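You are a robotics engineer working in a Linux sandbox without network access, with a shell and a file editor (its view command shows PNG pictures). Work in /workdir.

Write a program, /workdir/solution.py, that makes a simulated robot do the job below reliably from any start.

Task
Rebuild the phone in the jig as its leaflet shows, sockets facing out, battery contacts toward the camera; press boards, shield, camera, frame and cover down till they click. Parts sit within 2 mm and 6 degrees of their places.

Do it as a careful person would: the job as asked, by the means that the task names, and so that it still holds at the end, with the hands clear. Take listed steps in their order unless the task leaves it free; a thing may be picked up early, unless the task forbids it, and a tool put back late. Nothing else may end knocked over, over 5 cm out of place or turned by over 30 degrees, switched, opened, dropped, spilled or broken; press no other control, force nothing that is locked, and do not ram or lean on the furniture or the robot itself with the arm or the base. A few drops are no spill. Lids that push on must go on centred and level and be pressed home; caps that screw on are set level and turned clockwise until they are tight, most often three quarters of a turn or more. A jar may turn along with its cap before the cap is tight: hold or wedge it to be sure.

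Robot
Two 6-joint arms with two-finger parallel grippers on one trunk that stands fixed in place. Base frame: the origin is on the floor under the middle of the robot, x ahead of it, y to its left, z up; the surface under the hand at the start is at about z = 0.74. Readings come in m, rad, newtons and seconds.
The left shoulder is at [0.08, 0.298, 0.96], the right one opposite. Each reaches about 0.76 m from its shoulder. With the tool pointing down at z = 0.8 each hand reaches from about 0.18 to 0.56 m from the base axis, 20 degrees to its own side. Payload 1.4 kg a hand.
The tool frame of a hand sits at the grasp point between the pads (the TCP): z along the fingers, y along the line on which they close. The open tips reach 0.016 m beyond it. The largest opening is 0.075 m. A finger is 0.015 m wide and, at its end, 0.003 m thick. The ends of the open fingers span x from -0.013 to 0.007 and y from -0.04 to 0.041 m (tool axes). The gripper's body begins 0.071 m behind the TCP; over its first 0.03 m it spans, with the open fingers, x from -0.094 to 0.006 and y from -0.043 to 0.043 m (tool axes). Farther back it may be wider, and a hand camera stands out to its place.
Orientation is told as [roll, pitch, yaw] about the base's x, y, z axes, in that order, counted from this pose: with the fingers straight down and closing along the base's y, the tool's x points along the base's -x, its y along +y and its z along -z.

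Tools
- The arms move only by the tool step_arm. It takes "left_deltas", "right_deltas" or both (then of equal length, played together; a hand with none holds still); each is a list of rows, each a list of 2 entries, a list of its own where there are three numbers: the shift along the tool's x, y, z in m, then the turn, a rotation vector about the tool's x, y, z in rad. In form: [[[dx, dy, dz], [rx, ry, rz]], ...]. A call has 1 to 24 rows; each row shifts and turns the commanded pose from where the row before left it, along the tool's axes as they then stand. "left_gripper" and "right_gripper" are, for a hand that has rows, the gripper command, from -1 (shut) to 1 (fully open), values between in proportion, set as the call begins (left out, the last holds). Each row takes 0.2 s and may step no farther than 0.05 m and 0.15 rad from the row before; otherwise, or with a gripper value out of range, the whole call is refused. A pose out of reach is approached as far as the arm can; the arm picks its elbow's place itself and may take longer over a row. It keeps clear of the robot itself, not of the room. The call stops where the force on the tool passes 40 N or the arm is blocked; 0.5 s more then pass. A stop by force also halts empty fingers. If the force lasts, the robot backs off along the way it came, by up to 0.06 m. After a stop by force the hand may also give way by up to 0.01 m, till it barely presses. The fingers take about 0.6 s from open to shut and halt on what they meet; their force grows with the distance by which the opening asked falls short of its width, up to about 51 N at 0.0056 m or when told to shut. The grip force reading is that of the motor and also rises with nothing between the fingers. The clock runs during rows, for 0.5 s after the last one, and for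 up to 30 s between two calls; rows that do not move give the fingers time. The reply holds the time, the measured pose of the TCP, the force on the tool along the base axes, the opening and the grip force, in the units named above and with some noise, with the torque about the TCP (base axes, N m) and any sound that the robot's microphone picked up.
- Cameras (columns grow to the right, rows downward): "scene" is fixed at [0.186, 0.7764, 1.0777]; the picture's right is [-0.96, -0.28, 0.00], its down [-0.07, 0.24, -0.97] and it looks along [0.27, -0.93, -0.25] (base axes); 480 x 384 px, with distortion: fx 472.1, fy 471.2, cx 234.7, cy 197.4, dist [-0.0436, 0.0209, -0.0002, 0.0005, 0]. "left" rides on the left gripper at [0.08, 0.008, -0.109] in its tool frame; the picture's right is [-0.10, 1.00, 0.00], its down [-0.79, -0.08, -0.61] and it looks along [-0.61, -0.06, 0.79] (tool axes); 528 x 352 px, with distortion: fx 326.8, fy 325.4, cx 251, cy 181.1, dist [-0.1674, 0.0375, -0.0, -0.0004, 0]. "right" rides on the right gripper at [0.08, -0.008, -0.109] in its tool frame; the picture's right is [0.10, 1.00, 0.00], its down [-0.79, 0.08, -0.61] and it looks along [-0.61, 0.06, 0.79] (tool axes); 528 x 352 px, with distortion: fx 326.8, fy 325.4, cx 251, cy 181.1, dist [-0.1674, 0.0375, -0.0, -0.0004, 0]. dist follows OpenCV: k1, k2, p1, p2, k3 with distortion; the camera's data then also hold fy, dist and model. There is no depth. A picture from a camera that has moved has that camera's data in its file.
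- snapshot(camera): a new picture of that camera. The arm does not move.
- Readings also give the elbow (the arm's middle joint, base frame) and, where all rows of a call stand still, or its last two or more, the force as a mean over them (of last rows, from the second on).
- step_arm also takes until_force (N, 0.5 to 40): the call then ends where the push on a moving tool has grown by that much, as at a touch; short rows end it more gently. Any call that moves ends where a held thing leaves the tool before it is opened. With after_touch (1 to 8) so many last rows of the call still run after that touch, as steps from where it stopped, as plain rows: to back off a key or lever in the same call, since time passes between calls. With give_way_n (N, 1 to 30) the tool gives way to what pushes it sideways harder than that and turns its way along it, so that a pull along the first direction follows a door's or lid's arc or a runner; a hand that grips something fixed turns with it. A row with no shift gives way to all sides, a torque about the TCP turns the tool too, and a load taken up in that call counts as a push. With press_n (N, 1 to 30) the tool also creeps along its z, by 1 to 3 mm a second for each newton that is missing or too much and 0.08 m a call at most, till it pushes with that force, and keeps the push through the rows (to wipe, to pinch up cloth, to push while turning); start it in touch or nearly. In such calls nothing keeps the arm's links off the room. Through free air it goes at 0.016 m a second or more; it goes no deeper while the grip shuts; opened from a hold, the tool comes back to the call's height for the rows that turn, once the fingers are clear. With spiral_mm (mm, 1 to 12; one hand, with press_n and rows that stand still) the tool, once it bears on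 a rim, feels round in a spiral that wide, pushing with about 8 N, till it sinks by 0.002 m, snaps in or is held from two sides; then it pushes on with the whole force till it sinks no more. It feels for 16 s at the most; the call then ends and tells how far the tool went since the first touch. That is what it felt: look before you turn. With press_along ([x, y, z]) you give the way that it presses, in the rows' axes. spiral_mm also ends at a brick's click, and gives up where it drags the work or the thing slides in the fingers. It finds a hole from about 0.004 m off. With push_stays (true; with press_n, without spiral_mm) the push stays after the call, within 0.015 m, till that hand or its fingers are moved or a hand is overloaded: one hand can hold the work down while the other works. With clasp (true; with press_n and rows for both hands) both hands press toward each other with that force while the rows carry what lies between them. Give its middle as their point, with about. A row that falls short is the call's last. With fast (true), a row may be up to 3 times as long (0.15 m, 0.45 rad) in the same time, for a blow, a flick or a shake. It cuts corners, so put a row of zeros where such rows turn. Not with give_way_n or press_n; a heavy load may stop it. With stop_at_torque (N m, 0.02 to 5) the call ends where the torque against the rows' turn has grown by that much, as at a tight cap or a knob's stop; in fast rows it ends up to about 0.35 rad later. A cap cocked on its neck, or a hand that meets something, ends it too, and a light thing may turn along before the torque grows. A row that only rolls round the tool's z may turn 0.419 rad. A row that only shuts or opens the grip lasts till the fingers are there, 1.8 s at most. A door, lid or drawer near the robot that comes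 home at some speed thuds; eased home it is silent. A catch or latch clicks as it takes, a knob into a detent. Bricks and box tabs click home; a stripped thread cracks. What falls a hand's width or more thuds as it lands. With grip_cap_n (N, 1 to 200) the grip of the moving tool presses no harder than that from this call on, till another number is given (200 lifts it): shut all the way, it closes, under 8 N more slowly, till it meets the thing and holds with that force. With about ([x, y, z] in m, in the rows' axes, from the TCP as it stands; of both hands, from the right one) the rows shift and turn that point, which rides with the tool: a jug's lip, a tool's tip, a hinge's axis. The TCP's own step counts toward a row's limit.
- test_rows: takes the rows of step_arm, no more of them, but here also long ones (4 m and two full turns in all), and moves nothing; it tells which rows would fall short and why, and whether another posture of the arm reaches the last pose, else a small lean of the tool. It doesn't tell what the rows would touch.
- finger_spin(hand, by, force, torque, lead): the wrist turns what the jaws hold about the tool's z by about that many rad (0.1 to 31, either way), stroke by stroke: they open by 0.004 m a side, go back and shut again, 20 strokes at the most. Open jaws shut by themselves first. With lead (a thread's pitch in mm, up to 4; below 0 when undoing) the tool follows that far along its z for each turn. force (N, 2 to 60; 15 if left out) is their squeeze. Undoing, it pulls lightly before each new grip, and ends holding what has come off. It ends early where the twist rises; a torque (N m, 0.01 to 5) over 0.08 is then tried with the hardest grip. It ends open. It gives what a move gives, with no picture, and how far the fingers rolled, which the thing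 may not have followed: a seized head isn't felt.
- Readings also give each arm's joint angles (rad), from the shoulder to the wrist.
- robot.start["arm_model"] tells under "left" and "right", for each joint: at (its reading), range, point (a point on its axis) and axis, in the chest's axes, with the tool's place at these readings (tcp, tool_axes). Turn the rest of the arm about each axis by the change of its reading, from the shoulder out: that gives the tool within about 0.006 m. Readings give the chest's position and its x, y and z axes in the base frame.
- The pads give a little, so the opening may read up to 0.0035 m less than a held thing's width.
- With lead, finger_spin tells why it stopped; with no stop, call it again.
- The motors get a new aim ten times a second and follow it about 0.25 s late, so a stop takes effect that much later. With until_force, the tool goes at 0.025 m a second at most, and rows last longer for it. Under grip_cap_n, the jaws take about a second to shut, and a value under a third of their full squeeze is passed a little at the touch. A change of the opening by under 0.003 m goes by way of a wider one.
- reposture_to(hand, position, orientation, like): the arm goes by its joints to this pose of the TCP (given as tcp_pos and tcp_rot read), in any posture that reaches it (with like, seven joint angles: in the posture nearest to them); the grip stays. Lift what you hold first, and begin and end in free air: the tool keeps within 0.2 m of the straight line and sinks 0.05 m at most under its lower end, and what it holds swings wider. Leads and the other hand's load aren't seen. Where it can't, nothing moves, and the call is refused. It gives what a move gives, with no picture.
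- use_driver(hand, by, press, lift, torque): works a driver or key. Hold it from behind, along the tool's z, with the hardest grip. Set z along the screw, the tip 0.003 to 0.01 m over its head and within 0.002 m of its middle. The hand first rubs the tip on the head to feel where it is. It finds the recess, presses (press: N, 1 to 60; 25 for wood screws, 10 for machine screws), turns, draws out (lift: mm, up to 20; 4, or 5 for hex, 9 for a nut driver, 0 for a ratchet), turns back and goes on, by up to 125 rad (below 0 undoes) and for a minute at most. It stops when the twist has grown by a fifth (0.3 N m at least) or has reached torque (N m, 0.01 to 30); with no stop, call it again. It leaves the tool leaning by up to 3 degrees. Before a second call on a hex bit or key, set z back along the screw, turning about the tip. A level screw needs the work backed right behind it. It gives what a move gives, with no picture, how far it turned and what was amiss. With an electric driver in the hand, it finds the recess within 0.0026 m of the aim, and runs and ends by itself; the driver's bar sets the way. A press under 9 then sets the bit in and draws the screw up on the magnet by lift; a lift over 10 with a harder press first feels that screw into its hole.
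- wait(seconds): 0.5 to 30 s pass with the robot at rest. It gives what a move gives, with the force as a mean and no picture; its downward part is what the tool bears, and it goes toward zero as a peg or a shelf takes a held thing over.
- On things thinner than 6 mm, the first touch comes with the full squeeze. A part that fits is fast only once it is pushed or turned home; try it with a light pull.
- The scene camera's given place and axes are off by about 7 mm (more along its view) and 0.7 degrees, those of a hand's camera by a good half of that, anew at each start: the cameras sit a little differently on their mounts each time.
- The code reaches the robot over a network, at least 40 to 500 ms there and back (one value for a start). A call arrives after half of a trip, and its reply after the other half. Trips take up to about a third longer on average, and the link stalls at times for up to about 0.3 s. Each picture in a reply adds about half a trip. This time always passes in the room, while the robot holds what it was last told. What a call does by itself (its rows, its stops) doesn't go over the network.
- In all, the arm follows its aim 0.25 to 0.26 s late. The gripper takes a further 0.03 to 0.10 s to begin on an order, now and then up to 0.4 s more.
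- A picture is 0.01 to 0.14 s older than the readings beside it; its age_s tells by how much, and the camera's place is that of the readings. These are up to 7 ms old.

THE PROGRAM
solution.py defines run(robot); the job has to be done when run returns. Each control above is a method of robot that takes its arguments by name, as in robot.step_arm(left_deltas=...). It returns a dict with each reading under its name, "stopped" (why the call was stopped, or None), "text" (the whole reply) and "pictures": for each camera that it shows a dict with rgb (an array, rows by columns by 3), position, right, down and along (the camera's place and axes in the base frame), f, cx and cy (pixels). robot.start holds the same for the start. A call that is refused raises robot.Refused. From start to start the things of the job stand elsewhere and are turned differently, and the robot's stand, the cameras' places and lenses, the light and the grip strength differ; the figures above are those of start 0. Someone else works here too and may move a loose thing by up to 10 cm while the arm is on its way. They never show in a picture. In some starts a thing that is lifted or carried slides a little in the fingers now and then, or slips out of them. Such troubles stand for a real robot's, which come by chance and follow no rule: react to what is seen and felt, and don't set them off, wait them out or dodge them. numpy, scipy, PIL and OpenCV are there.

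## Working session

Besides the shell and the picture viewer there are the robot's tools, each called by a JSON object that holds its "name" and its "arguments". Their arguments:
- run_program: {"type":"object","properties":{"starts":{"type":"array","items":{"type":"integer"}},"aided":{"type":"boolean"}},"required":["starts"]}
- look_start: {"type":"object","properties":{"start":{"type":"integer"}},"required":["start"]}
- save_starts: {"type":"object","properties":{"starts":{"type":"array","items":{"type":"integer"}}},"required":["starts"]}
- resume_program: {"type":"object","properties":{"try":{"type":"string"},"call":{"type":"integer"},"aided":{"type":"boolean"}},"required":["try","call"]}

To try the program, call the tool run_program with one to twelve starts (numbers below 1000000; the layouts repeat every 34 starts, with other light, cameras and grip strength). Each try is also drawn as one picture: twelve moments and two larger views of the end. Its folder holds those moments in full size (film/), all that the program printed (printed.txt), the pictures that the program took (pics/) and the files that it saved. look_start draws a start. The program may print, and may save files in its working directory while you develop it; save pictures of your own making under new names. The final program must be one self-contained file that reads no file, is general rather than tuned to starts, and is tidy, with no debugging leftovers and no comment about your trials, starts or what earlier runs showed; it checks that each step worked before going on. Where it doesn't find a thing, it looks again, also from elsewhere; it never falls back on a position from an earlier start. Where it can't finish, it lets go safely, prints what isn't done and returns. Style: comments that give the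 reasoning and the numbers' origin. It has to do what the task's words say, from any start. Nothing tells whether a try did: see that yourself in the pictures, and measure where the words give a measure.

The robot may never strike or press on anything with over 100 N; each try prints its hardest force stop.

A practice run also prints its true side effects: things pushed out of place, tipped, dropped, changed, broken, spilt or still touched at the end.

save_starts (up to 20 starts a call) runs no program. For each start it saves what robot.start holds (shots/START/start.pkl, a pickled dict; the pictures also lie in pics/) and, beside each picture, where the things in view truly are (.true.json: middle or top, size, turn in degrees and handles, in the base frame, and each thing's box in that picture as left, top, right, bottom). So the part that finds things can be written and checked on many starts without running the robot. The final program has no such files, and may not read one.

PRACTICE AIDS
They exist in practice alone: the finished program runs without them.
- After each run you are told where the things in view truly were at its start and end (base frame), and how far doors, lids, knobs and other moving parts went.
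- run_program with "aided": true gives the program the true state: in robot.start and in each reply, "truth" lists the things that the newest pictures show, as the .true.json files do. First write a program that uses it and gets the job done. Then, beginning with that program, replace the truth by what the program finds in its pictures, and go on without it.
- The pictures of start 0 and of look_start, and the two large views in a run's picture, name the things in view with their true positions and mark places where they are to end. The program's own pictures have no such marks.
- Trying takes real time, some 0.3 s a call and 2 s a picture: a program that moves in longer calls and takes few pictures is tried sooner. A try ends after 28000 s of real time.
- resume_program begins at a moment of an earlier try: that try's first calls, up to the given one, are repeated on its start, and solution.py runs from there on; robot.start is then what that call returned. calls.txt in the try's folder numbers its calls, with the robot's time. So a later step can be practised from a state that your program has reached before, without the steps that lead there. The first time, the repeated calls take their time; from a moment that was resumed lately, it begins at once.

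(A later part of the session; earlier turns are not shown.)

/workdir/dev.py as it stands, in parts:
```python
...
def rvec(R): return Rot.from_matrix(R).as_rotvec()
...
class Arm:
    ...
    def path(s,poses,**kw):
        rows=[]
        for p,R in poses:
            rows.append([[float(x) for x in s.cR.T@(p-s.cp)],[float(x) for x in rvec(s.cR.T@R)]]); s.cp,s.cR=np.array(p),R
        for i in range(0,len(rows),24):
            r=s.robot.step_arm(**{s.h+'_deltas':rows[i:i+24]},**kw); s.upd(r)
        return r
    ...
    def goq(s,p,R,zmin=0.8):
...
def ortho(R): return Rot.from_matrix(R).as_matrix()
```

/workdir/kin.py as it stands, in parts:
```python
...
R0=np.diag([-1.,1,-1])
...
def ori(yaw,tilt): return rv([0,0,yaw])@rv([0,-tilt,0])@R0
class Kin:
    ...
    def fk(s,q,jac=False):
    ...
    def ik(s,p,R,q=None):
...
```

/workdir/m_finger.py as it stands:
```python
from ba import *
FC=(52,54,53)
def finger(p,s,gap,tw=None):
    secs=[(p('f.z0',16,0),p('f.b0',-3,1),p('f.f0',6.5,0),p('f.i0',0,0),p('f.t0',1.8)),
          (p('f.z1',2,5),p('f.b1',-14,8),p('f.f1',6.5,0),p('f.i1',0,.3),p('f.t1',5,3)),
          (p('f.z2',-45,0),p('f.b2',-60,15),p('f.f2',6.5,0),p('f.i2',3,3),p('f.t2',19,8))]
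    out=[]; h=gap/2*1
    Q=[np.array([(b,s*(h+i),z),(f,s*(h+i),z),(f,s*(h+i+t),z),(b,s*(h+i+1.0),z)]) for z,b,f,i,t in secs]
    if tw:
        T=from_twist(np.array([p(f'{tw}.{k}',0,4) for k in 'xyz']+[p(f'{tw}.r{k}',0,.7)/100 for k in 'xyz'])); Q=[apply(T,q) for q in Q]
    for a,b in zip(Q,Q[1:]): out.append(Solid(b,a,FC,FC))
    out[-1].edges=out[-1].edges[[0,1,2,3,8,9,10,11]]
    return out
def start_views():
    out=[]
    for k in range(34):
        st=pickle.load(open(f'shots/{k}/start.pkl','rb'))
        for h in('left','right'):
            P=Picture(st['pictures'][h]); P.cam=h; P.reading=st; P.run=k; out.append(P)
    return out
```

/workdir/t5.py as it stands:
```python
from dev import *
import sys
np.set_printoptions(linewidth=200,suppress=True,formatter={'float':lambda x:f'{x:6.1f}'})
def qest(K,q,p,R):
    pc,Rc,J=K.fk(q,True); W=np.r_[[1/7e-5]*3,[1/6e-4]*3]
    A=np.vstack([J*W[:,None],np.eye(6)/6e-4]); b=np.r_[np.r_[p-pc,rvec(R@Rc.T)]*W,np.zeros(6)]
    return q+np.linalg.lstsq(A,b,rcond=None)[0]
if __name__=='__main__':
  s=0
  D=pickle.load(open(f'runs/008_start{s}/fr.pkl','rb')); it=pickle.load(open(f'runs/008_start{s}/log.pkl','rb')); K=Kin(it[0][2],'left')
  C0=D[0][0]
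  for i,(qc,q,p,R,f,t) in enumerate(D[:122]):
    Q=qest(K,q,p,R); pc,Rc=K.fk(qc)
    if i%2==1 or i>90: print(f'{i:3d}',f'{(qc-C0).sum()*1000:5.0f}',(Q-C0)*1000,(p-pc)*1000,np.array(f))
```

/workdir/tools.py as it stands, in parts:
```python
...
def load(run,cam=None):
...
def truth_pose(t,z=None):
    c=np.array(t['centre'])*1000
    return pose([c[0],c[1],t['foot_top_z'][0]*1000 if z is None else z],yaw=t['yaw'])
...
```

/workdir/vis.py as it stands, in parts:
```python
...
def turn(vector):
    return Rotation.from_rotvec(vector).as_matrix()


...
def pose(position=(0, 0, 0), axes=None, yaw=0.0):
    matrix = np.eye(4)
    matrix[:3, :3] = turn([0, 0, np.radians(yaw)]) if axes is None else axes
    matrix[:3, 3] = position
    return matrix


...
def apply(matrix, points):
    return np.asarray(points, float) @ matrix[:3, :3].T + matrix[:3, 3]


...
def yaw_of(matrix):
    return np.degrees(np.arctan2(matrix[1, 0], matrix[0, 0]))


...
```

```bash
cd /workdir; head -24 runs/009_start0/printed.txt | cut -c1-140; sed -n 3,24p runs/009_start5/printed.txt | cut -c1-140
```

```text
goq right [   0.2   -0.5    0.9] err [  -0.1   -0.1    0.6] [  -0.2    0.8   -0.3] None [3.6, -2.0, 2.4] 1.4 []
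goq left [   0.5    0.1    0.8] err [  -2.9    2.6    3.7] [   0.0    0.3   -0.2] None [-6.0, 4.3, 0.3] 4.3 []
zero       [  -3.1    2.3    3.8] [  -2.3  -18.6   16.3    4.9   -6.2   -4.5] [  -4.2    3.0    0.5] 5.2
zero       [  -3.0    2.3    3.8] [  -2.4  -18.5   16.1    4.7   -6.2   -4.6] [  -3.2    1.5    0.8] 6.0
zero       [  -3.0    2.2    3.8] [  -2.3  -18.4   16.0    4.7   -6.2   -4.5] [  -3.7    2.8    0.7] 6.9
zero       [  -2.9    2.2    3.8] [  -2.2  -18.4   16.0    4.1   -5.6   -4.1] [  -3.7    1.7    0.2] 7.8
zero       [  -2.9    2.2    3.8] [  -2.2  -18.4   16.0    4.1   -5.6   -4.1] [  -3.3    1.8    0.4] 8.7
zero       [  -2.8    2.1    3.9] [  -2.2  -17.9   14.9    4.7   -5.6   -4.1] [  -3.0    1.0    0.0] 9.5
zero10     [  -2.6    1.8    4.1] [  -1.9  -17.8   14.2    4.5   -5.6   -4.1] [  -2.5    2.0   -0.1] 12.2
zero10     [  -2.5    1.7    4.1] [  -1.8  -17.9   14.6    3.3   -5.6   -4.2] [  -2.3    2.1    0.9] 14.9
wait       [  -2.4    1.7    4.2] [  -1.9  -17.9   14.4    3.3   -5.6   -4.2] [  -2.9    2.6    0.7] 16.6
wait       [  -2.4    1.6    4.2] [  -1.8  -17.4   13.4    3.9   -5.6   -4.2] [  -3.6    2.3   -0.1] 18.2
tiny       [  -2.3    1.6    4.2] [  -1.9  -17.1   13.0    3.9   -5.6   -4.2] [  -3.0    2.0    0.6] 19.1
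tiny       [  -2.6    1.6    3.4] [  -1.6  -15.7   13.3    3.6   -5.6   -4.0] [  -4.0    3.1    0.0] 20.0
tiny       [  -2.5    1.5    3.5] [  -1.5  -15.5   12.5    3.9   -5.6   -4.0] [  -2.9    3.0   -0.3] 20.9
tiny       [  -2.5    1.5    3.5] [  -1.5  -15.5   12.5    3.9   -5.6   -4.0] [  -3.2    2.0    0.7] 21.7
tiny       [  -2.4    1.4    3.5] [  -1.5  -15.3   12.3    3.7   -5.6   -4.0] [  -2.6    3.2    0.6] 22.6
tiny       [  -2.4    1.4    3.5] [  -1.5  -15.3   12.3    3.7   -5.6   -4.0] [  -3.9    3.0    0.8] 23.5
down       [   2.2   -1.8    9.3] [  -0.6  -13.4   -9.3    7.4   -5.1   -2.5] [   0.4   -0.5    1.2] 27.0
down       [   1.5   -1.6    8.1] [  -0.4  -13.5   -4.9    4.9   -5.5   -2.1] [  -0.3    0.3    2.1] 30.4
down       [   1.9   -1.7    8.3] [  -0.5  -12.9   -6.4    4.8   -4.9   -1.9] [   1.0   -0.2    1.9] 33.9
down       [   1.9   -2.1    8.7] [   0.6  -13.1   -7.3    5.4   -3.3   -0.6] [   0.1   -0.2    1.4] 37.4
down       [   1.0   -1.9    7.9] [   1.0  -13.5   -4.3    5.4   -3.4    0.0] [  -0.2    0.2    1.1] 40.9
slowdown   [   0.6   -1.8    6.7] [   1.3  -12.8   -1.0    2.4   -3.5   -0.6] [   0.6   -0.5    0.8] 46.3
zero       [  -3.6    1.5    3.0] [   0.8  -12.3    6.2   15.4   -1.5   -2.4] [  -3.5    2.5    0.1] 5.0
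zero       [  -3.5    1.4    3.0] [   0.9  -12.1    5.9   15.2   -1.5   -2.4] [  -3.4    3.2    0.2] 5.9
zero       [  -3.5    1.4    3.0] [   0.9  -12.1    5.9   15.2   -1.5   -2.4] [  -4.8    1.8    0.3] 6.8
zero       [  -3.4    1.3    3.0] [   0.9  -11.9    5.7   15.0   -1.5   -2.4] [  -3.7    2.2    0.6] 7.7
zero       [  -3.4    1.3    3.1] [   0.9  -11.9    5.2   15.5   -1.5   -2.4] [  -3.0    1.8    0.8] 8.6
zero       [  -3.3    1.1    3.0] [   1.1  -11.4    4.9   15.1   -1.6   -2.3] [  -3.6    2.8    1.2] 9.4
zero10     [  -3.2    0.9    3.1] [   1.4  -11.6    5.3   13.7   -1.3   -2.4] [  -2.5    1.7    0.5] 12.1
zero10     [  -3.1    0.8    3.1] [   1.4  -11.4    5.0   13.5   -1.3   -2.4] [  -1.8    0.9    0.7] 14.8
wait       [  -3.1    0.7    3.1] [   1.6  -11.4    4.9   13.4   -1.3   -2.3] [  -1.5    2.0    0.1] 16.5
wait       [  -3.0    0.6    3.1] [   1.6  -11.2    4.6   13.2   -1.4   -2.3] [  -2.5    1.9    0.7] 18.1
tiny       [  -3.0    0.6    3.1] [   1.5  -10.8    3.8   13.9   -1.7   -2.4] [  -2.5    1.7    0.3] 19.0
tiny       [  -3.0    0.6    3.1] [   1.5  -10.8    3.8   13.9   -1.7   -2.4] [  -2.0    1.5    0.7] 19.9
tiny       [  -2.7    0.6    3.3] [   1.2  -10.2    2.2   14.5   -1.8   -1.8] [  -2.7    2.1    0.6] 20.8
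tiny       [  -2.7    0.6    3.4] [   1.2  -10.4    2.2   14.6   -1.8   -1.8] [  -3.7    2.8   -0.4] 21.6
tiny       [  -2.6    0.6    3.4] [   1.1  -10.3    2.0   14.4   -1.8   -1.9] [  -3.7    2.7    0.8] 22.5
tiny       [  -2.1    1.3    3.5] [  -0.4  -10.4    1.9   13.8   -1.7   -2.6] [   0.3   -0.3    0.2] 23.4
down       [   1.3   -2.0    8.2] [   1.8   -8.7  -15.7   16.7   -0.8   -1.5] [  -1.3    1.1    1.6] 26.9
down       [   0.9   -1.7    8.0] [   1.8  -11.9   -8.3   10.6   -0.5   -1.7] [   1.1   -0.2    2.5] 30.4
down       [   2.3   -1.9   10.8] [   1.0  -12.9  -17.0   17.0   -0.2   -1.8] [   0.2    0.5    1.8] 33.9
down       [   1.2   -1.2    8.7] [   0.9  -13.3   -8.6   11.8   -0.4   -2.2] [   0.4   -0.5    1.1] 37.4
down       [   1.1   -0.5    8.7] [  -0.5  -15.3   -5.1    9.7   -1.5   -2.1] [  -3.1    2.4    2.1] 40.8
slowdown   [   1.5   -1.4    8.5] [   0.5  -13.9   -5.7    6.6   -1.4   -2.0] [  -0.6   -0.4    1.5] 46.3
```

```bash
cd /workdir; cat > solution.py <<'E'
import sys; sys.path.insert(0,'/workdir')
from dev import *
from t5 import qest
def run(robot):
    L=Arm(robot,'left');Rr=Arm(robot,'right')
    Rr.goq([0.2,-0.45,0.95],ori(0,0))
    p0=np.array([0.54,0.05,0.83]); R0=ori(0,0.6)
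    L.goq(p0,R0)
    qc,_=L.k.ik(L.cp,L.cR,L.q); rng=np.random.default_rng(0); D=[]
    def cq(qs): L.path([(lambda a:(a[0],ortho(a[1])))(L.k.fk(q))for q in qs])
    for mode,(alpha,rows) in enumerate([(0.5,1),(0.5,3),(0.5,8),(0.3,3)]):
      lag=np.array([[-3,-13,-8,-6,-5,-6],[3,13,8,6,5,6]])*1e-3; N=[]
      for trial in range(6):
        tgt=p0+rng.uniform(-3e-3,3e-3,3)
        for it in range(16):
            q=qest(L.k,L.q,L.p,L.R); J=L.k.fk(q,True)[2]; e=tgt-L.p
            if np.abs(e).max()<2.5e-4: break
            er=rvec(R0@L.R.T); dq=np.zeros(6)
            if np.abs(er).max()>0.015: dq=np.linalg.solve(J,np.r_[e,er])
            else: dq[:3]=np.linalg.solve(J[:3,:3],e)
            act=np.abs(dq)*np.linalg.norm(J[:3],axis=0).clip(.1)>1.2e-4; s=(dq>0).astype(int); I=np.arange(6)
            new=np.where(act,q+dq+lag[s,I],q+np.clip(qc-q,lag[0]*.6,lag[1]*.6))
            cq([qc+(new-qc)*(k+1)/rows for k in range(rows)]); qc=new
            q2=qest(L.k,L.q,L.p,L.R)
            lag[s,I]+=alpha*act*np.clip(q+dq-q2,-.006,.006)
            D.append((mode,trial,e,q,dq*act,qc.copy(),q2,L.r['left_force'],tgt-L.p))
        N.append(it)
      print(mode,N,lag*1000,L.r['t'])
    pickle.dump(D,open('fr.pkl','wb'))
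E
```

```text
(no output)
```

{"name": "run_program", "arguments": {"starts": [0], "aided": true}}

```text
start 0: the program ran to its end; ended at 516 s after 360 calls; force stops 0; side effects: none; picture: runs/010_start0/film.png
truly, at the start (base frame, m): blue earphone socket middle [0.48, 0.293, 0.756], turned -121.0 degrees; round gold buzzer motor middle [0.431, 0.211, 0.756], turned -121.0 degrees; black ringer speaker middle [0.4, 0.25, 0.756], turned -121.0 degrees; slim black battery middle [0.437, -0.091, 0.757], turned -30.0 degrees; teal logic board middle [0.521, 0.257, 0.756], turned -121.0 degrees; silver shield cover middle [0.494, 0.18, 0.753], turned -121.0 degrees; square camera module middle [0.455, 0.252, 0.758], turned -121.0 degrees; green port board middle [0.433, 0.305, 0.756], turned -121.0 degrees; white middle frame middle [0.549, -0.102, 0.755], turned -120.0 degrees; red back cover middle [0.502, -0.181, 0.755], turned -120.0 degrees; white parts board middle [0.463, 0.238, 0.747], turned -121.0 degrees; cracked display middle [0.453, 0.453, 0.756], turned -90.0 degrees; black spares board middle [0.453, 0.453, 0.747], turned -90.0 degrees; grey parts board middle [0.503, -0.129, 0.749], turned -120.0 degrees; stripped grey chassis middle [0.523, 0.048, 0.767], turned -90.0 degrees; red scrap tray middle [0.578, 0.438, 0.75], turned -90.0 degrees
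truly, at the end (base frame, m): blue earphone socket middle [0.48, 0.293, 0.756], turned -121.0 degrees; round gold buzzer motor middle [0.431, 0.211, 0.756], turned -121.0 degrees; black ringer speaker middle [0.4, 0.25, 0.756], turned -121.0 degrees; slim black battery middle [0.437, -0.091, 0.757], turned -30.0 degrees; teal logic board middle [0.521, 0.257, 0.756], turned -121.0 degrees; silver shield cover middle [0.494, 0.18, 0.753], turned -121.0 degrees; square camera module middle [0.455, 0.252, 0.758], turned -121.0 degrees; green port board middle [0.433, 0.305, 0.756], turned -121.0 degrees; white middle frame middle [0.549, -0.102, 0.755], turned -120.0 degrees; red back cover middle [0.502, -0.181, 0.755], turned -120.0 degrees; stripped grey chassis middle [0.523, 0.048, 0.767], turned -90.0 degrees; white parts board middle [0.463, 0.238, 0.747], turned -121.0 degrees; grey parts board middle [0.503, -0.129, 0.749], turned -120.0 degrees; phone rebuild leaflet middle [0.782, -0.071, 0.873], turned -96.0 degrees; red scrap tray middle [0.578, 0.438, 0.75], turned -90.0 degrees; cracked display middle [0.453, 0.453, 0.756], turned -90.0 degrees
goq right [   0.2   -0.5    0.9] err [  -0.1    0.0    0.3] [  -0.1    0.8   -0.3] None [3.4, -1.8, 2.3] 1.4 []
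goq left [   0.5    0.1    0.8] err [  -2.1    1.9    4.1] [  -0.2    0.2   -0.3] None [-6.2, 4.4, 0.4] 4.4 []
0 [15, 3, 15, 15, 15, 15] [[  -2.7  -19.5   -5.1   -8.9   -4.0   -5.5]
 [   1.3   13.9    5.9    6.0    5.5    6.4]] 78.5
1 [15, 15, 15, 15, 15, 15] [[  -1.9  -18.5  -12.1   -6.0   -5.0   -6.0]
 [  -1.0   14.0   -2.5    9.0    5.5    8.4]] 202.1
2 [15, 3, 15, 15, 15, 15] [[  -9.0  -32.2   17.4  -21.0  -14.1   -9.3]
 [  -3.3    4.3   31.9    6.0    5.0    5.3]] 392.0
3 [15, 15, 15, 15, 15, 15] [[  -7.9  -28.1    5.0  -26.4  -12.0  -10.3]
 [  -6.3    7.4   25.3    6.0    2.7    5.0]] 515.6
```

```bash
cd /workdir; python - <<'E'
import pickle,numpy as np
np.set_printoptions(linewidth=200,suppress=True,formatter={'float':lambda x:f'{x:6.1f}'})
D=pickle.load(open('runs/010_start0/fr.pkl','rb'))
for i in list(range(19,41))+list(range(190,206)):
    m,t,e,q,dq,qc,q2,f,e2=D[i]; print(m,t,'want',dq[:4]*1000,'cmd',(qc-D[i-1][5])[:4]*1000,'got',(q2-q)[:4]*1000,'lag',(qc-q2)[:4]*1000,'e',e2*1000)
E
```

```text
0 2 want [  -2.4   14.7  -16.7    0.0] cmd [  -2.4   44.5  -16.2    0.0] got [  -0.3    6.9  -21.1    0.2] lag [  -1.7   20.0   -3.3   -1.8] e [  -1.5    2.2   -5.4]
0 2 want [  -2.1    7.6    4.5    0.0] cmd [  -1.0    2.9   18.0    0.0] got [  -3.4    5.2   11.9   -1.8] lag [   0.7   17.7    2.8    0.0] e [   0.9   -1.6    1.0]
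0 2 want [   1.7    1.8   -5.9    0.0] cmd [   2.4    0.6  -14.1    0.0] got [   4.0    8.1   -9.8    9.1] lag [  -0.8   10.2   -1.5   -9.0] e [   2.0    0.2    2.8]
0 2 want [  -2.2   -2.5   -4.5    0.0] cmd [  -1.3  -30.3   -6.5    5.3] got [  -1.4   -2.7   -1.8   -2.6] lag [  -0.7  -17.4   -6.2   -1.1] e [   0.3    0.3    0.6]
0 2 want [  -0.8   -1.0   -0.0    0.0] cmd [  -0.4   -1.1    3.3    0.0] got [  -0.2    0.1   -0.1   -0.2] lag [  -0.8  -18.5   -2.8   -0.9] e [   0.2    0.2    0.6]
0 2 want [  -0.5   -1.1    0.0    0.0] cmd [  -0.2   -0.6    0.0    0.0] got [   0.0   -0.2   -0.0    0.1] lag [  -1.1  -18.9   -2.8   -1.0] e [   0.2    0.2    0.5]
0 2 want [  -0.5   -0.8   -0.0    0.0] cmd [  -0.3   -0.4    0.0    0.0] got [  -1.1   -0.9    0.4    0.4] lag [  -0.3  -18.5   -3.2   -1.4] e [   0.1   -0.3    0.2]
0 2 want [   0.4    0.3   -1.0    0.0] cmd [   1.0   32.3   -2.7    0.0] got [   1.5    2.0    1.9   -6.7] lag [  -0.8   11.8   -7.8    5.3] e [  -0.1    0.7    1.3]
0 2 want [  -1.0   -4.3    3.0    0.0] cmd [  -0.8  -34.6   18.1   -1.7] got [   1.1   -3.6   11.9   -1.4] lag [  -2.7  -19.2   -1.7    5.0] e [   2.6   -0.4    3.2]
0 2 want [  -1.8   -1.4   -7.6    0.0] cmd [  -0.7   -1.0  -12.2   -1.4] got [  -1.4   -1.3  -16.6   12.0] lag [  -2.1  -18.9    2.7   -8.4] e [   0.1    0.5   -1.8]
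0 2 want [  -0.9    4.5   -1.6    0.0] cmd [  -0.7   36.1   -7.6    4.7] got [  -2.7    3.6  -10.2    4.4] lag [  -0.0   13.5    5.3   -8.1] e [  -2.0    0.1   -2.8]
0 2 want [   1.7    2.4    4.8    0.0] cmd [   1.5    2.0    3.8    4.4] got [   2.4    2.6    4.9   -5.1] lag [  -0.9   12.9    4.2    1.4] e [  -0.9    0.9   -0.3]
0 2 want [  -0.6   -2.4    4.8    0.0] cmd [  -0.6  -34.1    4.8    0.0] got [  -1.1   -1.8    0.6    1.6] lag [  -0.5  -19.5    8.4   -0.2] e [  -0.9    0.1   -0.9]
0 2 want [   0.7    0.2    2.5    0.0] cmd [   0.6   32.7    0.4    0.0] got [  -0.4    2.0   10.5   -4.9] lag [   0.5   11.2   -1.7    4.7] e [   1.2   -1.3    3.1]
0 2 want [   1.0   -3.4   -4.1    0.0] cmd [   0.4  -33.7   -2.7   -1.1] got [   1.4   -1.9   -2.1    4.0] lag [  -0.4  -20.6   -2.3   -0.4] e [   1.5   -0.6    1.8]
0 2 want [  -0.5   -0.0   -5.3    0.0] cmd [  -0.7    8.7   -4.3    0.0] got [  -0.2    1.0   -0.3    0.5] lag [  -1.0  -13.0   -6.3   -0.9] e [   1.5   -0.8    2.3]
0 3 want [  -2.8   11.5  -15.4    0.0] cmd [  -2.7   36.6  -12.9    0.0] got [  -1.5    5.6   -8.1   -2.8] lag [  -2.1   18.0  -11.2    1.8] e [   1.1    0.2   -0.9]
0 3 want [  -1.3    4.8   -5.0    0.0] cmd [  -0.7    1.8   -0.6    0.0] got [  -0.0   -0.2    0.1   -1.5] lag [  -2.8   20.0  -11.9    3.4] e [   0.8    0.3   -1.1]
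0 3 want [  -1.2    4.4   -3.8    0.0] cmd [  -0.6    2.0   -1.3    0.0] got [  -0.4    1.2   -0.4    0.3] lag [  -2.9   20.8  -12.8    3.1] e [   0.8    0.1   -0.6]
0 3 want [  -0.9    3.4   -3.6    0.0] cmd [  -0.5    1.8   -1.9    0.0] got [   0.0    3.8    0.6   -0.0] lag [  -3.4   18.7  -15.4    3.1] e [   1.4   -0.3    1.6]
0 3 want [  -0.8   -0.4   -4.3    0.0] cmd [  -0.4  -39.0   -2.2    0.0] got [  -0.3   -4.1  -17.5   12.5] lag [  -3.5  -16.2   -0.1   -9.4] e [  -1.4    1.0   -5.2]
0 3 want [  -0.3    8.7    1.9    0.0] cmd [  -0.0   43.9    5.3    5.7] got [  -0.4    5.4    4.7   -3.6] lag [  -3.1   22.2    0.5   -0.1] e [  -0.3    0.3   -1.1]
2 0 want [   1.2   -1.0    0.4    0.0] cmd [   3.6   -0.7    0.8    0.0] got [   1.3   -1.1    3.4    0.4] lag [  -0.2  -15.3    1.5    2.0] e [   0.9   -0.4    1.0]
2 0 want [  -0.3    0.0   -3.2    0.0] cmd [  -3.1    6.1   -3.7    0.0] got [  -0.8    0.5    0.3   -1.6] lag [  -2.5   -9.7   -2.5    3.6] e [   0.5   -0.7    1.2]
2 0 want [   0.6   -1.0   -2.0    0.0] cmd [   3.0   -6.7   -0.3   -0.0] got [   1.2   -0.5   -1.1    2.7] lag [  -0.7  -15.8   -1.7    0.9] e [   1.0   -0.2    0.8]
2 0 want [  -0.7    0.6   -3.4    0.0] cmd [  -2.8   29.4   -3.0    0.0] got [  -0.4    3.6   -8.4    7.9] lag [  -3.0   10.0    3.7   -7.0] e [   0.6   -0.2    0.6]
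2 0 want [  -0.3    0.0   -2.1    0.0] cmd [  -0.2   -3.1   -4.6    3.4] got [  -0.2    1.1   -5.9   -4.0] lag [  -2.9    5.8    5.0    0.4] e [  -1.7    0.9   -1.1]
2 1 want [   3.8    7.5    2.6    0.0] cmd [   6.4   13.2    0.5    0.0] got [   3.8   10.1    1.3   -0.7] lag [  -0.3    8.9    4.3    1.0] e [  -0.2    0.1    0.9]
2 1 want [  -0.0   -3.0    1.9    0.0] cmd [   0.0  -27.4    1.3    0.0] got [  -0.5   -1.3   -4.8    5.9] lag [   0.2  -17.2   10.4   -4.9] e [  -0.6   -0.1   -0.9]
2 1 want [   0.6    1.0    1.1    0.0] cmd [   0.1   28.4   -2.7    1.3] got [   0.8    0.8    1.2    0.0] lag [  -0.5   10.4    6.5   -3.6] e [  -0.1    0.1   -0.1]
2 2 want [   0.7    4.0   -7.5    0.0] cmd [   0.8    3.9  -10.9    0.0] got [  -0.1    9.0  -11.9    4.3] lag [   0.4    5.3    7.5   -7.9] e [   0.1   -0.6    1.5]
2 2 want [   0.8   -3.2    0.3    0.0] cmd [   0.4  -24.9   -0.7    4.3] got [   0.5   -1.9   -2.2    3.9] lag [   0.4  -17.6    9.0   -7.5] e [   0.1   -0.5    0.1]
2 2 want [   0.7    0.4   -1.1    0.0] cmd [   0.5   25.8   -4.8    3.9] got [  -0.1    1.7    2.7    0.4] lag [   1.0    6.5    1.6   -4.0] e [   1.2   -1.0    1.9]
2 2 want [   0.4   -1.0   -4.4    0.0] cmd [   0.0  -24.6   -2.5    0.4] got [  -0.6   -3.1   -8.9    1.1] lag [   1.6  -15.0    8.0   -4.7] e [  -1.5    0.1   -2.5]
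2 2 want [   1.2    2.4    3.6    0.0] cmd [   0.7   24.5    3.5    1.1] got [   1.0    2.8    6.8    2.3] lag [   1.4    6.8    4.6   -5.9] e [   1.3   -1.0    1.3]
2 2 want [   0.3    0.8   -5.4    0.0] cmd [   0.2    1.0   -4.3    2.3] got [   1.1    1.2   -2.9    0.3] lag [   0.5    6.6    3.2   -3.9] e [   1.0   -0.1    1.0]
2 2 want [  -0.8   -0.3   -2.8    0.0] cmd [  -4.2  -22.9   -1.5    0.3] got [  -1.9   -0.6   -7.8    3.0] lag [  -1.8  -15.6    9.5   -6.6] e [  -1.1   -0.1   -1.6]
2 2 want [   1.2    1.3    2.6    0.0] cmd [   3.8   23.8   -0.7    3.0] got [   2.3    1.7    0.9   -0.1] lag [  -0.3    6.4    8.0   -3.5] e [  -0.1    0.7   -0.4]
```

```bash
cd /workdir; cat > t24.py <<'E'
from m_all import *
from kin import Kin,ori
WB={'logic':((-46,39.5),(0,9),(13,14.6)),'shield':((34,56),(-11,23.6),(0,0)),'buzzer':((40,-14),(17,46.5),(0,0)),'ear':((-56,-14),(-17.5,46.5),(0,0)),'camera':((-8,-14),(0,46),(0,0)),'speaker':((22,-60),(14,-48),(0,0)),'port':((-42,-60),(-10.5,-48),(0,0))}
GB={'frame':((-46,27),(0,0),(0,0)),'cover':((46,25),(0,0),(0,0)),'battery':((0,-76),(-4.5,-15.5),(0,0))}
LAY={}
for k in range(34):
    T={t['name']:t for f in glob.glob(f'shots/{k}/pics/*.true.json') for t in json.load(open(f))['things']}
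    if not all(n in T for n in['white parts board','grey parts board','stripped grey chassis']): print(k,'missing',len(T)); continue
    st=pickle.load(open(f'shots/{k}/start.pkl','rb')); K={h:Kin(st,h) for h in('left','right')}
    C=truth_pose(T['stripped grey chassis']); W=truth_pose(T['white parts board'],754); G=truth_pose(T['grey parts board'],754); LAY[k]=(C,W,G)
    def ok(h,T,g,yaw,tilt):
        R=ori(np.radians(yaw_of(T)+90+yaw),np.radians(tilt)); p=apply(T,[*g,3])/1000-R@[.0065,0,.014]
        b=np.array([.06,.3 if h=='left' else -.3]); az=np.arctan2(*(p[:2]-b)[::-1])
        R=turn(0.04*np.array([np.sin(az),-np.cos(az),0]))@R
        q,e=K[h].ik(p+0.005*np.array([np.cos(az),np.sin(az),0]),R,K[h].q0)
        return e<2e-4 and q[2]>0.45 and (q>K[h].rng[:,0]+.06).all() and (q<K[h].rng[:,1]-.06).all()
    line=f'{k:2d} {C[0,3]:.0f},{C[1,3]:4.0f} '
    for n,(o,pl,g) in {**WB,**GB}.items():
        S=(W if n in WB else G)@pose([*o,0],yaw=90*(n=='battery')); D=C@pose([*pl,4]); best=[]
        for h in K:
            for yaw in ([0] if n in('frame','cover') else [-60,-30,0,30,60] if n=='buzzer' else [0,-90,90]):
                for t in range(0,56,5):
                    if ok(h,D,g,yaw,t) and ok(h,S,g,yaw,t): best.append((t,h[0].upper(),yaw)); break
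        best.sort(); line+=f'{n[:3]} '+(f'{best[0][1]}{best[0][2] or ""}/{best[0][0]}' if best else '--').ljust(8)
    print(line,flush=True)
pickle.dump(LAY,open('layouts.pkl','wb'))
E
timeout 570 python t24.py
```

```text
 0 523,  48 log L90/0   shi L90/0   buz L-60/25 ear L/20    cam L/20    spe L-90/0  por L/0     fra R/25    cov R/25    bat L-90/15 
 1 523,  -2 log L/25    shi L/20    buz R/25    ear L/25    cam L/30    spe L-90/10 por L-90/5  fra R/20    cov R/20    bat R/15    
 2 523,  48 log L90/0   shi L90/0   buz L-60/25 ear L/20    cam L/20    spe L-90/0  por L-90/0  fra L/15    cov R/25    bat L-90/5  
 3 573, -52 log L/45    shi L/40    buz R/30    ear L/45    cam R/45    spe R90/20  por L/25    fra R/25    cov R/25    bat --      
 4 573, -52 log L/45    shi L/40    buz R/30    ear R/40    cam R/35    spe R/15    por L/25    fra R/25    cov R/25    bat --      
 5 573,  48 log L/30    shi L/25    buz L-60/35 ear L/30    cam L/35    spe L/15    por L90/0   fra R/35    cov R/35    bat L-90/30 
 6 523,  48 log L90/0   shi L/15    buz L-60/25 ear L/20    cam L/20    spe L-90/0  por L-90/0  fra R/25    cov R/25    bat R/25    
7 missing 16
8 missing 16
9 missing 16
10 523,  48 log L90/0   shi L90/0   buz L-60/25 ear L/20    cam L/20    spe L-90/0  por L-90/0  fra R/25    cov R/25    bat L-90/20 
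11 573, -52 log L/45    shi L/40    buz R/30    ear L/45    cam R/40    spe R/25    por L/25    fra R/25    cov R/25    bat --      
12 573, -52 log L/45    shi R/30    buz R/30    ear R/35    cam R/35    spe R/10    por R/20    fra R/25    cov R/25    bat R/20    
13 573, -52 log L/45    shi L/40    buz R/30    ear L/45    cam R/35    spe R/20    por L/25    fra R/25    cov R/25    bat R/20    
14 573, -52 log L/45    shi L/40    buz R/30    ear R/35    cam R/35    spe R/20    por L/25    fra R/25    cov R/25    bat R/20    
15 573,  98 log L/25    shi L/20    buz L-30/30 ear L/25    cam L/30    spe L90/0   por L-90/0  fra L/30    cov R/50    bat L-90/20 
16 523, -52 log L/35    shi L/30    buz R/20    ear L/35    cam R90/30  spe R90/15  por L-90/15 fra R/10    cov R/10    bat R-90/0  
17 523,  48 log L90/0   shi L90/0   buz L-60/25 ear L/20    cam L/20    spe L-90/0  por L-90/0  fra R/25    cov R/25    bat R/25    
18 missing 16
19 missing 16
20 523,-102 log L/45    shi R/30    buz R-30/15 ear R/35    cam R/25    spe R/10    por R/20    fra R/5     cov R/5     bat R-90/0  
21 623,  48 log L/40    shi L/40    buz L-30/45 ear L/45    cam L/45    spe L/25    por L/20    fra L/40    cov R/50    bat R/45    
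22 523,  -2 log L/25    shi L/20    buz R/25    ear L/25    cam L/30    spe L-90/10 por L-90/5  fra R/20    cov R/20    bat R/15    
23 missing 16
24 523,  48 log L90/0   shi L90/0   buz L-60/25 ear L/20    cam L/20    spe L-90/0  por L-90/0  fra L/10    cov R/25    bat L90/0   
25 573,  98 log L/25    shi L/20    buz L-30/30 ear L/25    cam L/30    spe L-90/5  por L-90/0  fra L/35    cov L/40    bat L-90/15 
26 573,  -2 log L/35    shi L/35    buz L-30/40 ear L/35    cam L/40    spe L/20    por L-90/20 fra R/30    cov R/30    bat R/25    
27 573, -52 log L/45    shi L/40    buz R/30    ear L/45    cam R/40    spe R/25    por L/25    fra R/25    cov R/25    bat R/20    
28 missing 16
29 missing 16
30 573,  98 log L/25    shi L/20    buz L-30/30 ear L/25    cam L/30    spe L90/0   por L-90/0  fra L/20    cov R/45    bat L90/0   
31 523, -52 log R/30    shi R/20    buz R/20    ear R/25    cam R/20    spe R/0     por R/5     fra R/10    cov R/10    bat R-90/0  
32 573,  98 log L/25    shi L/20    buz L-30/30 ear L/25    cam L/30    spe L90/0   por L-90/0  fra L/20    cov L/30    bat L-90/15 
33 523, -52 log L/35    shi L/30    buz R/20    ear L/35    cam R/30    spe R/10    por L-90/15 fra R/10    cov R/10    bat R-90/0  
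```

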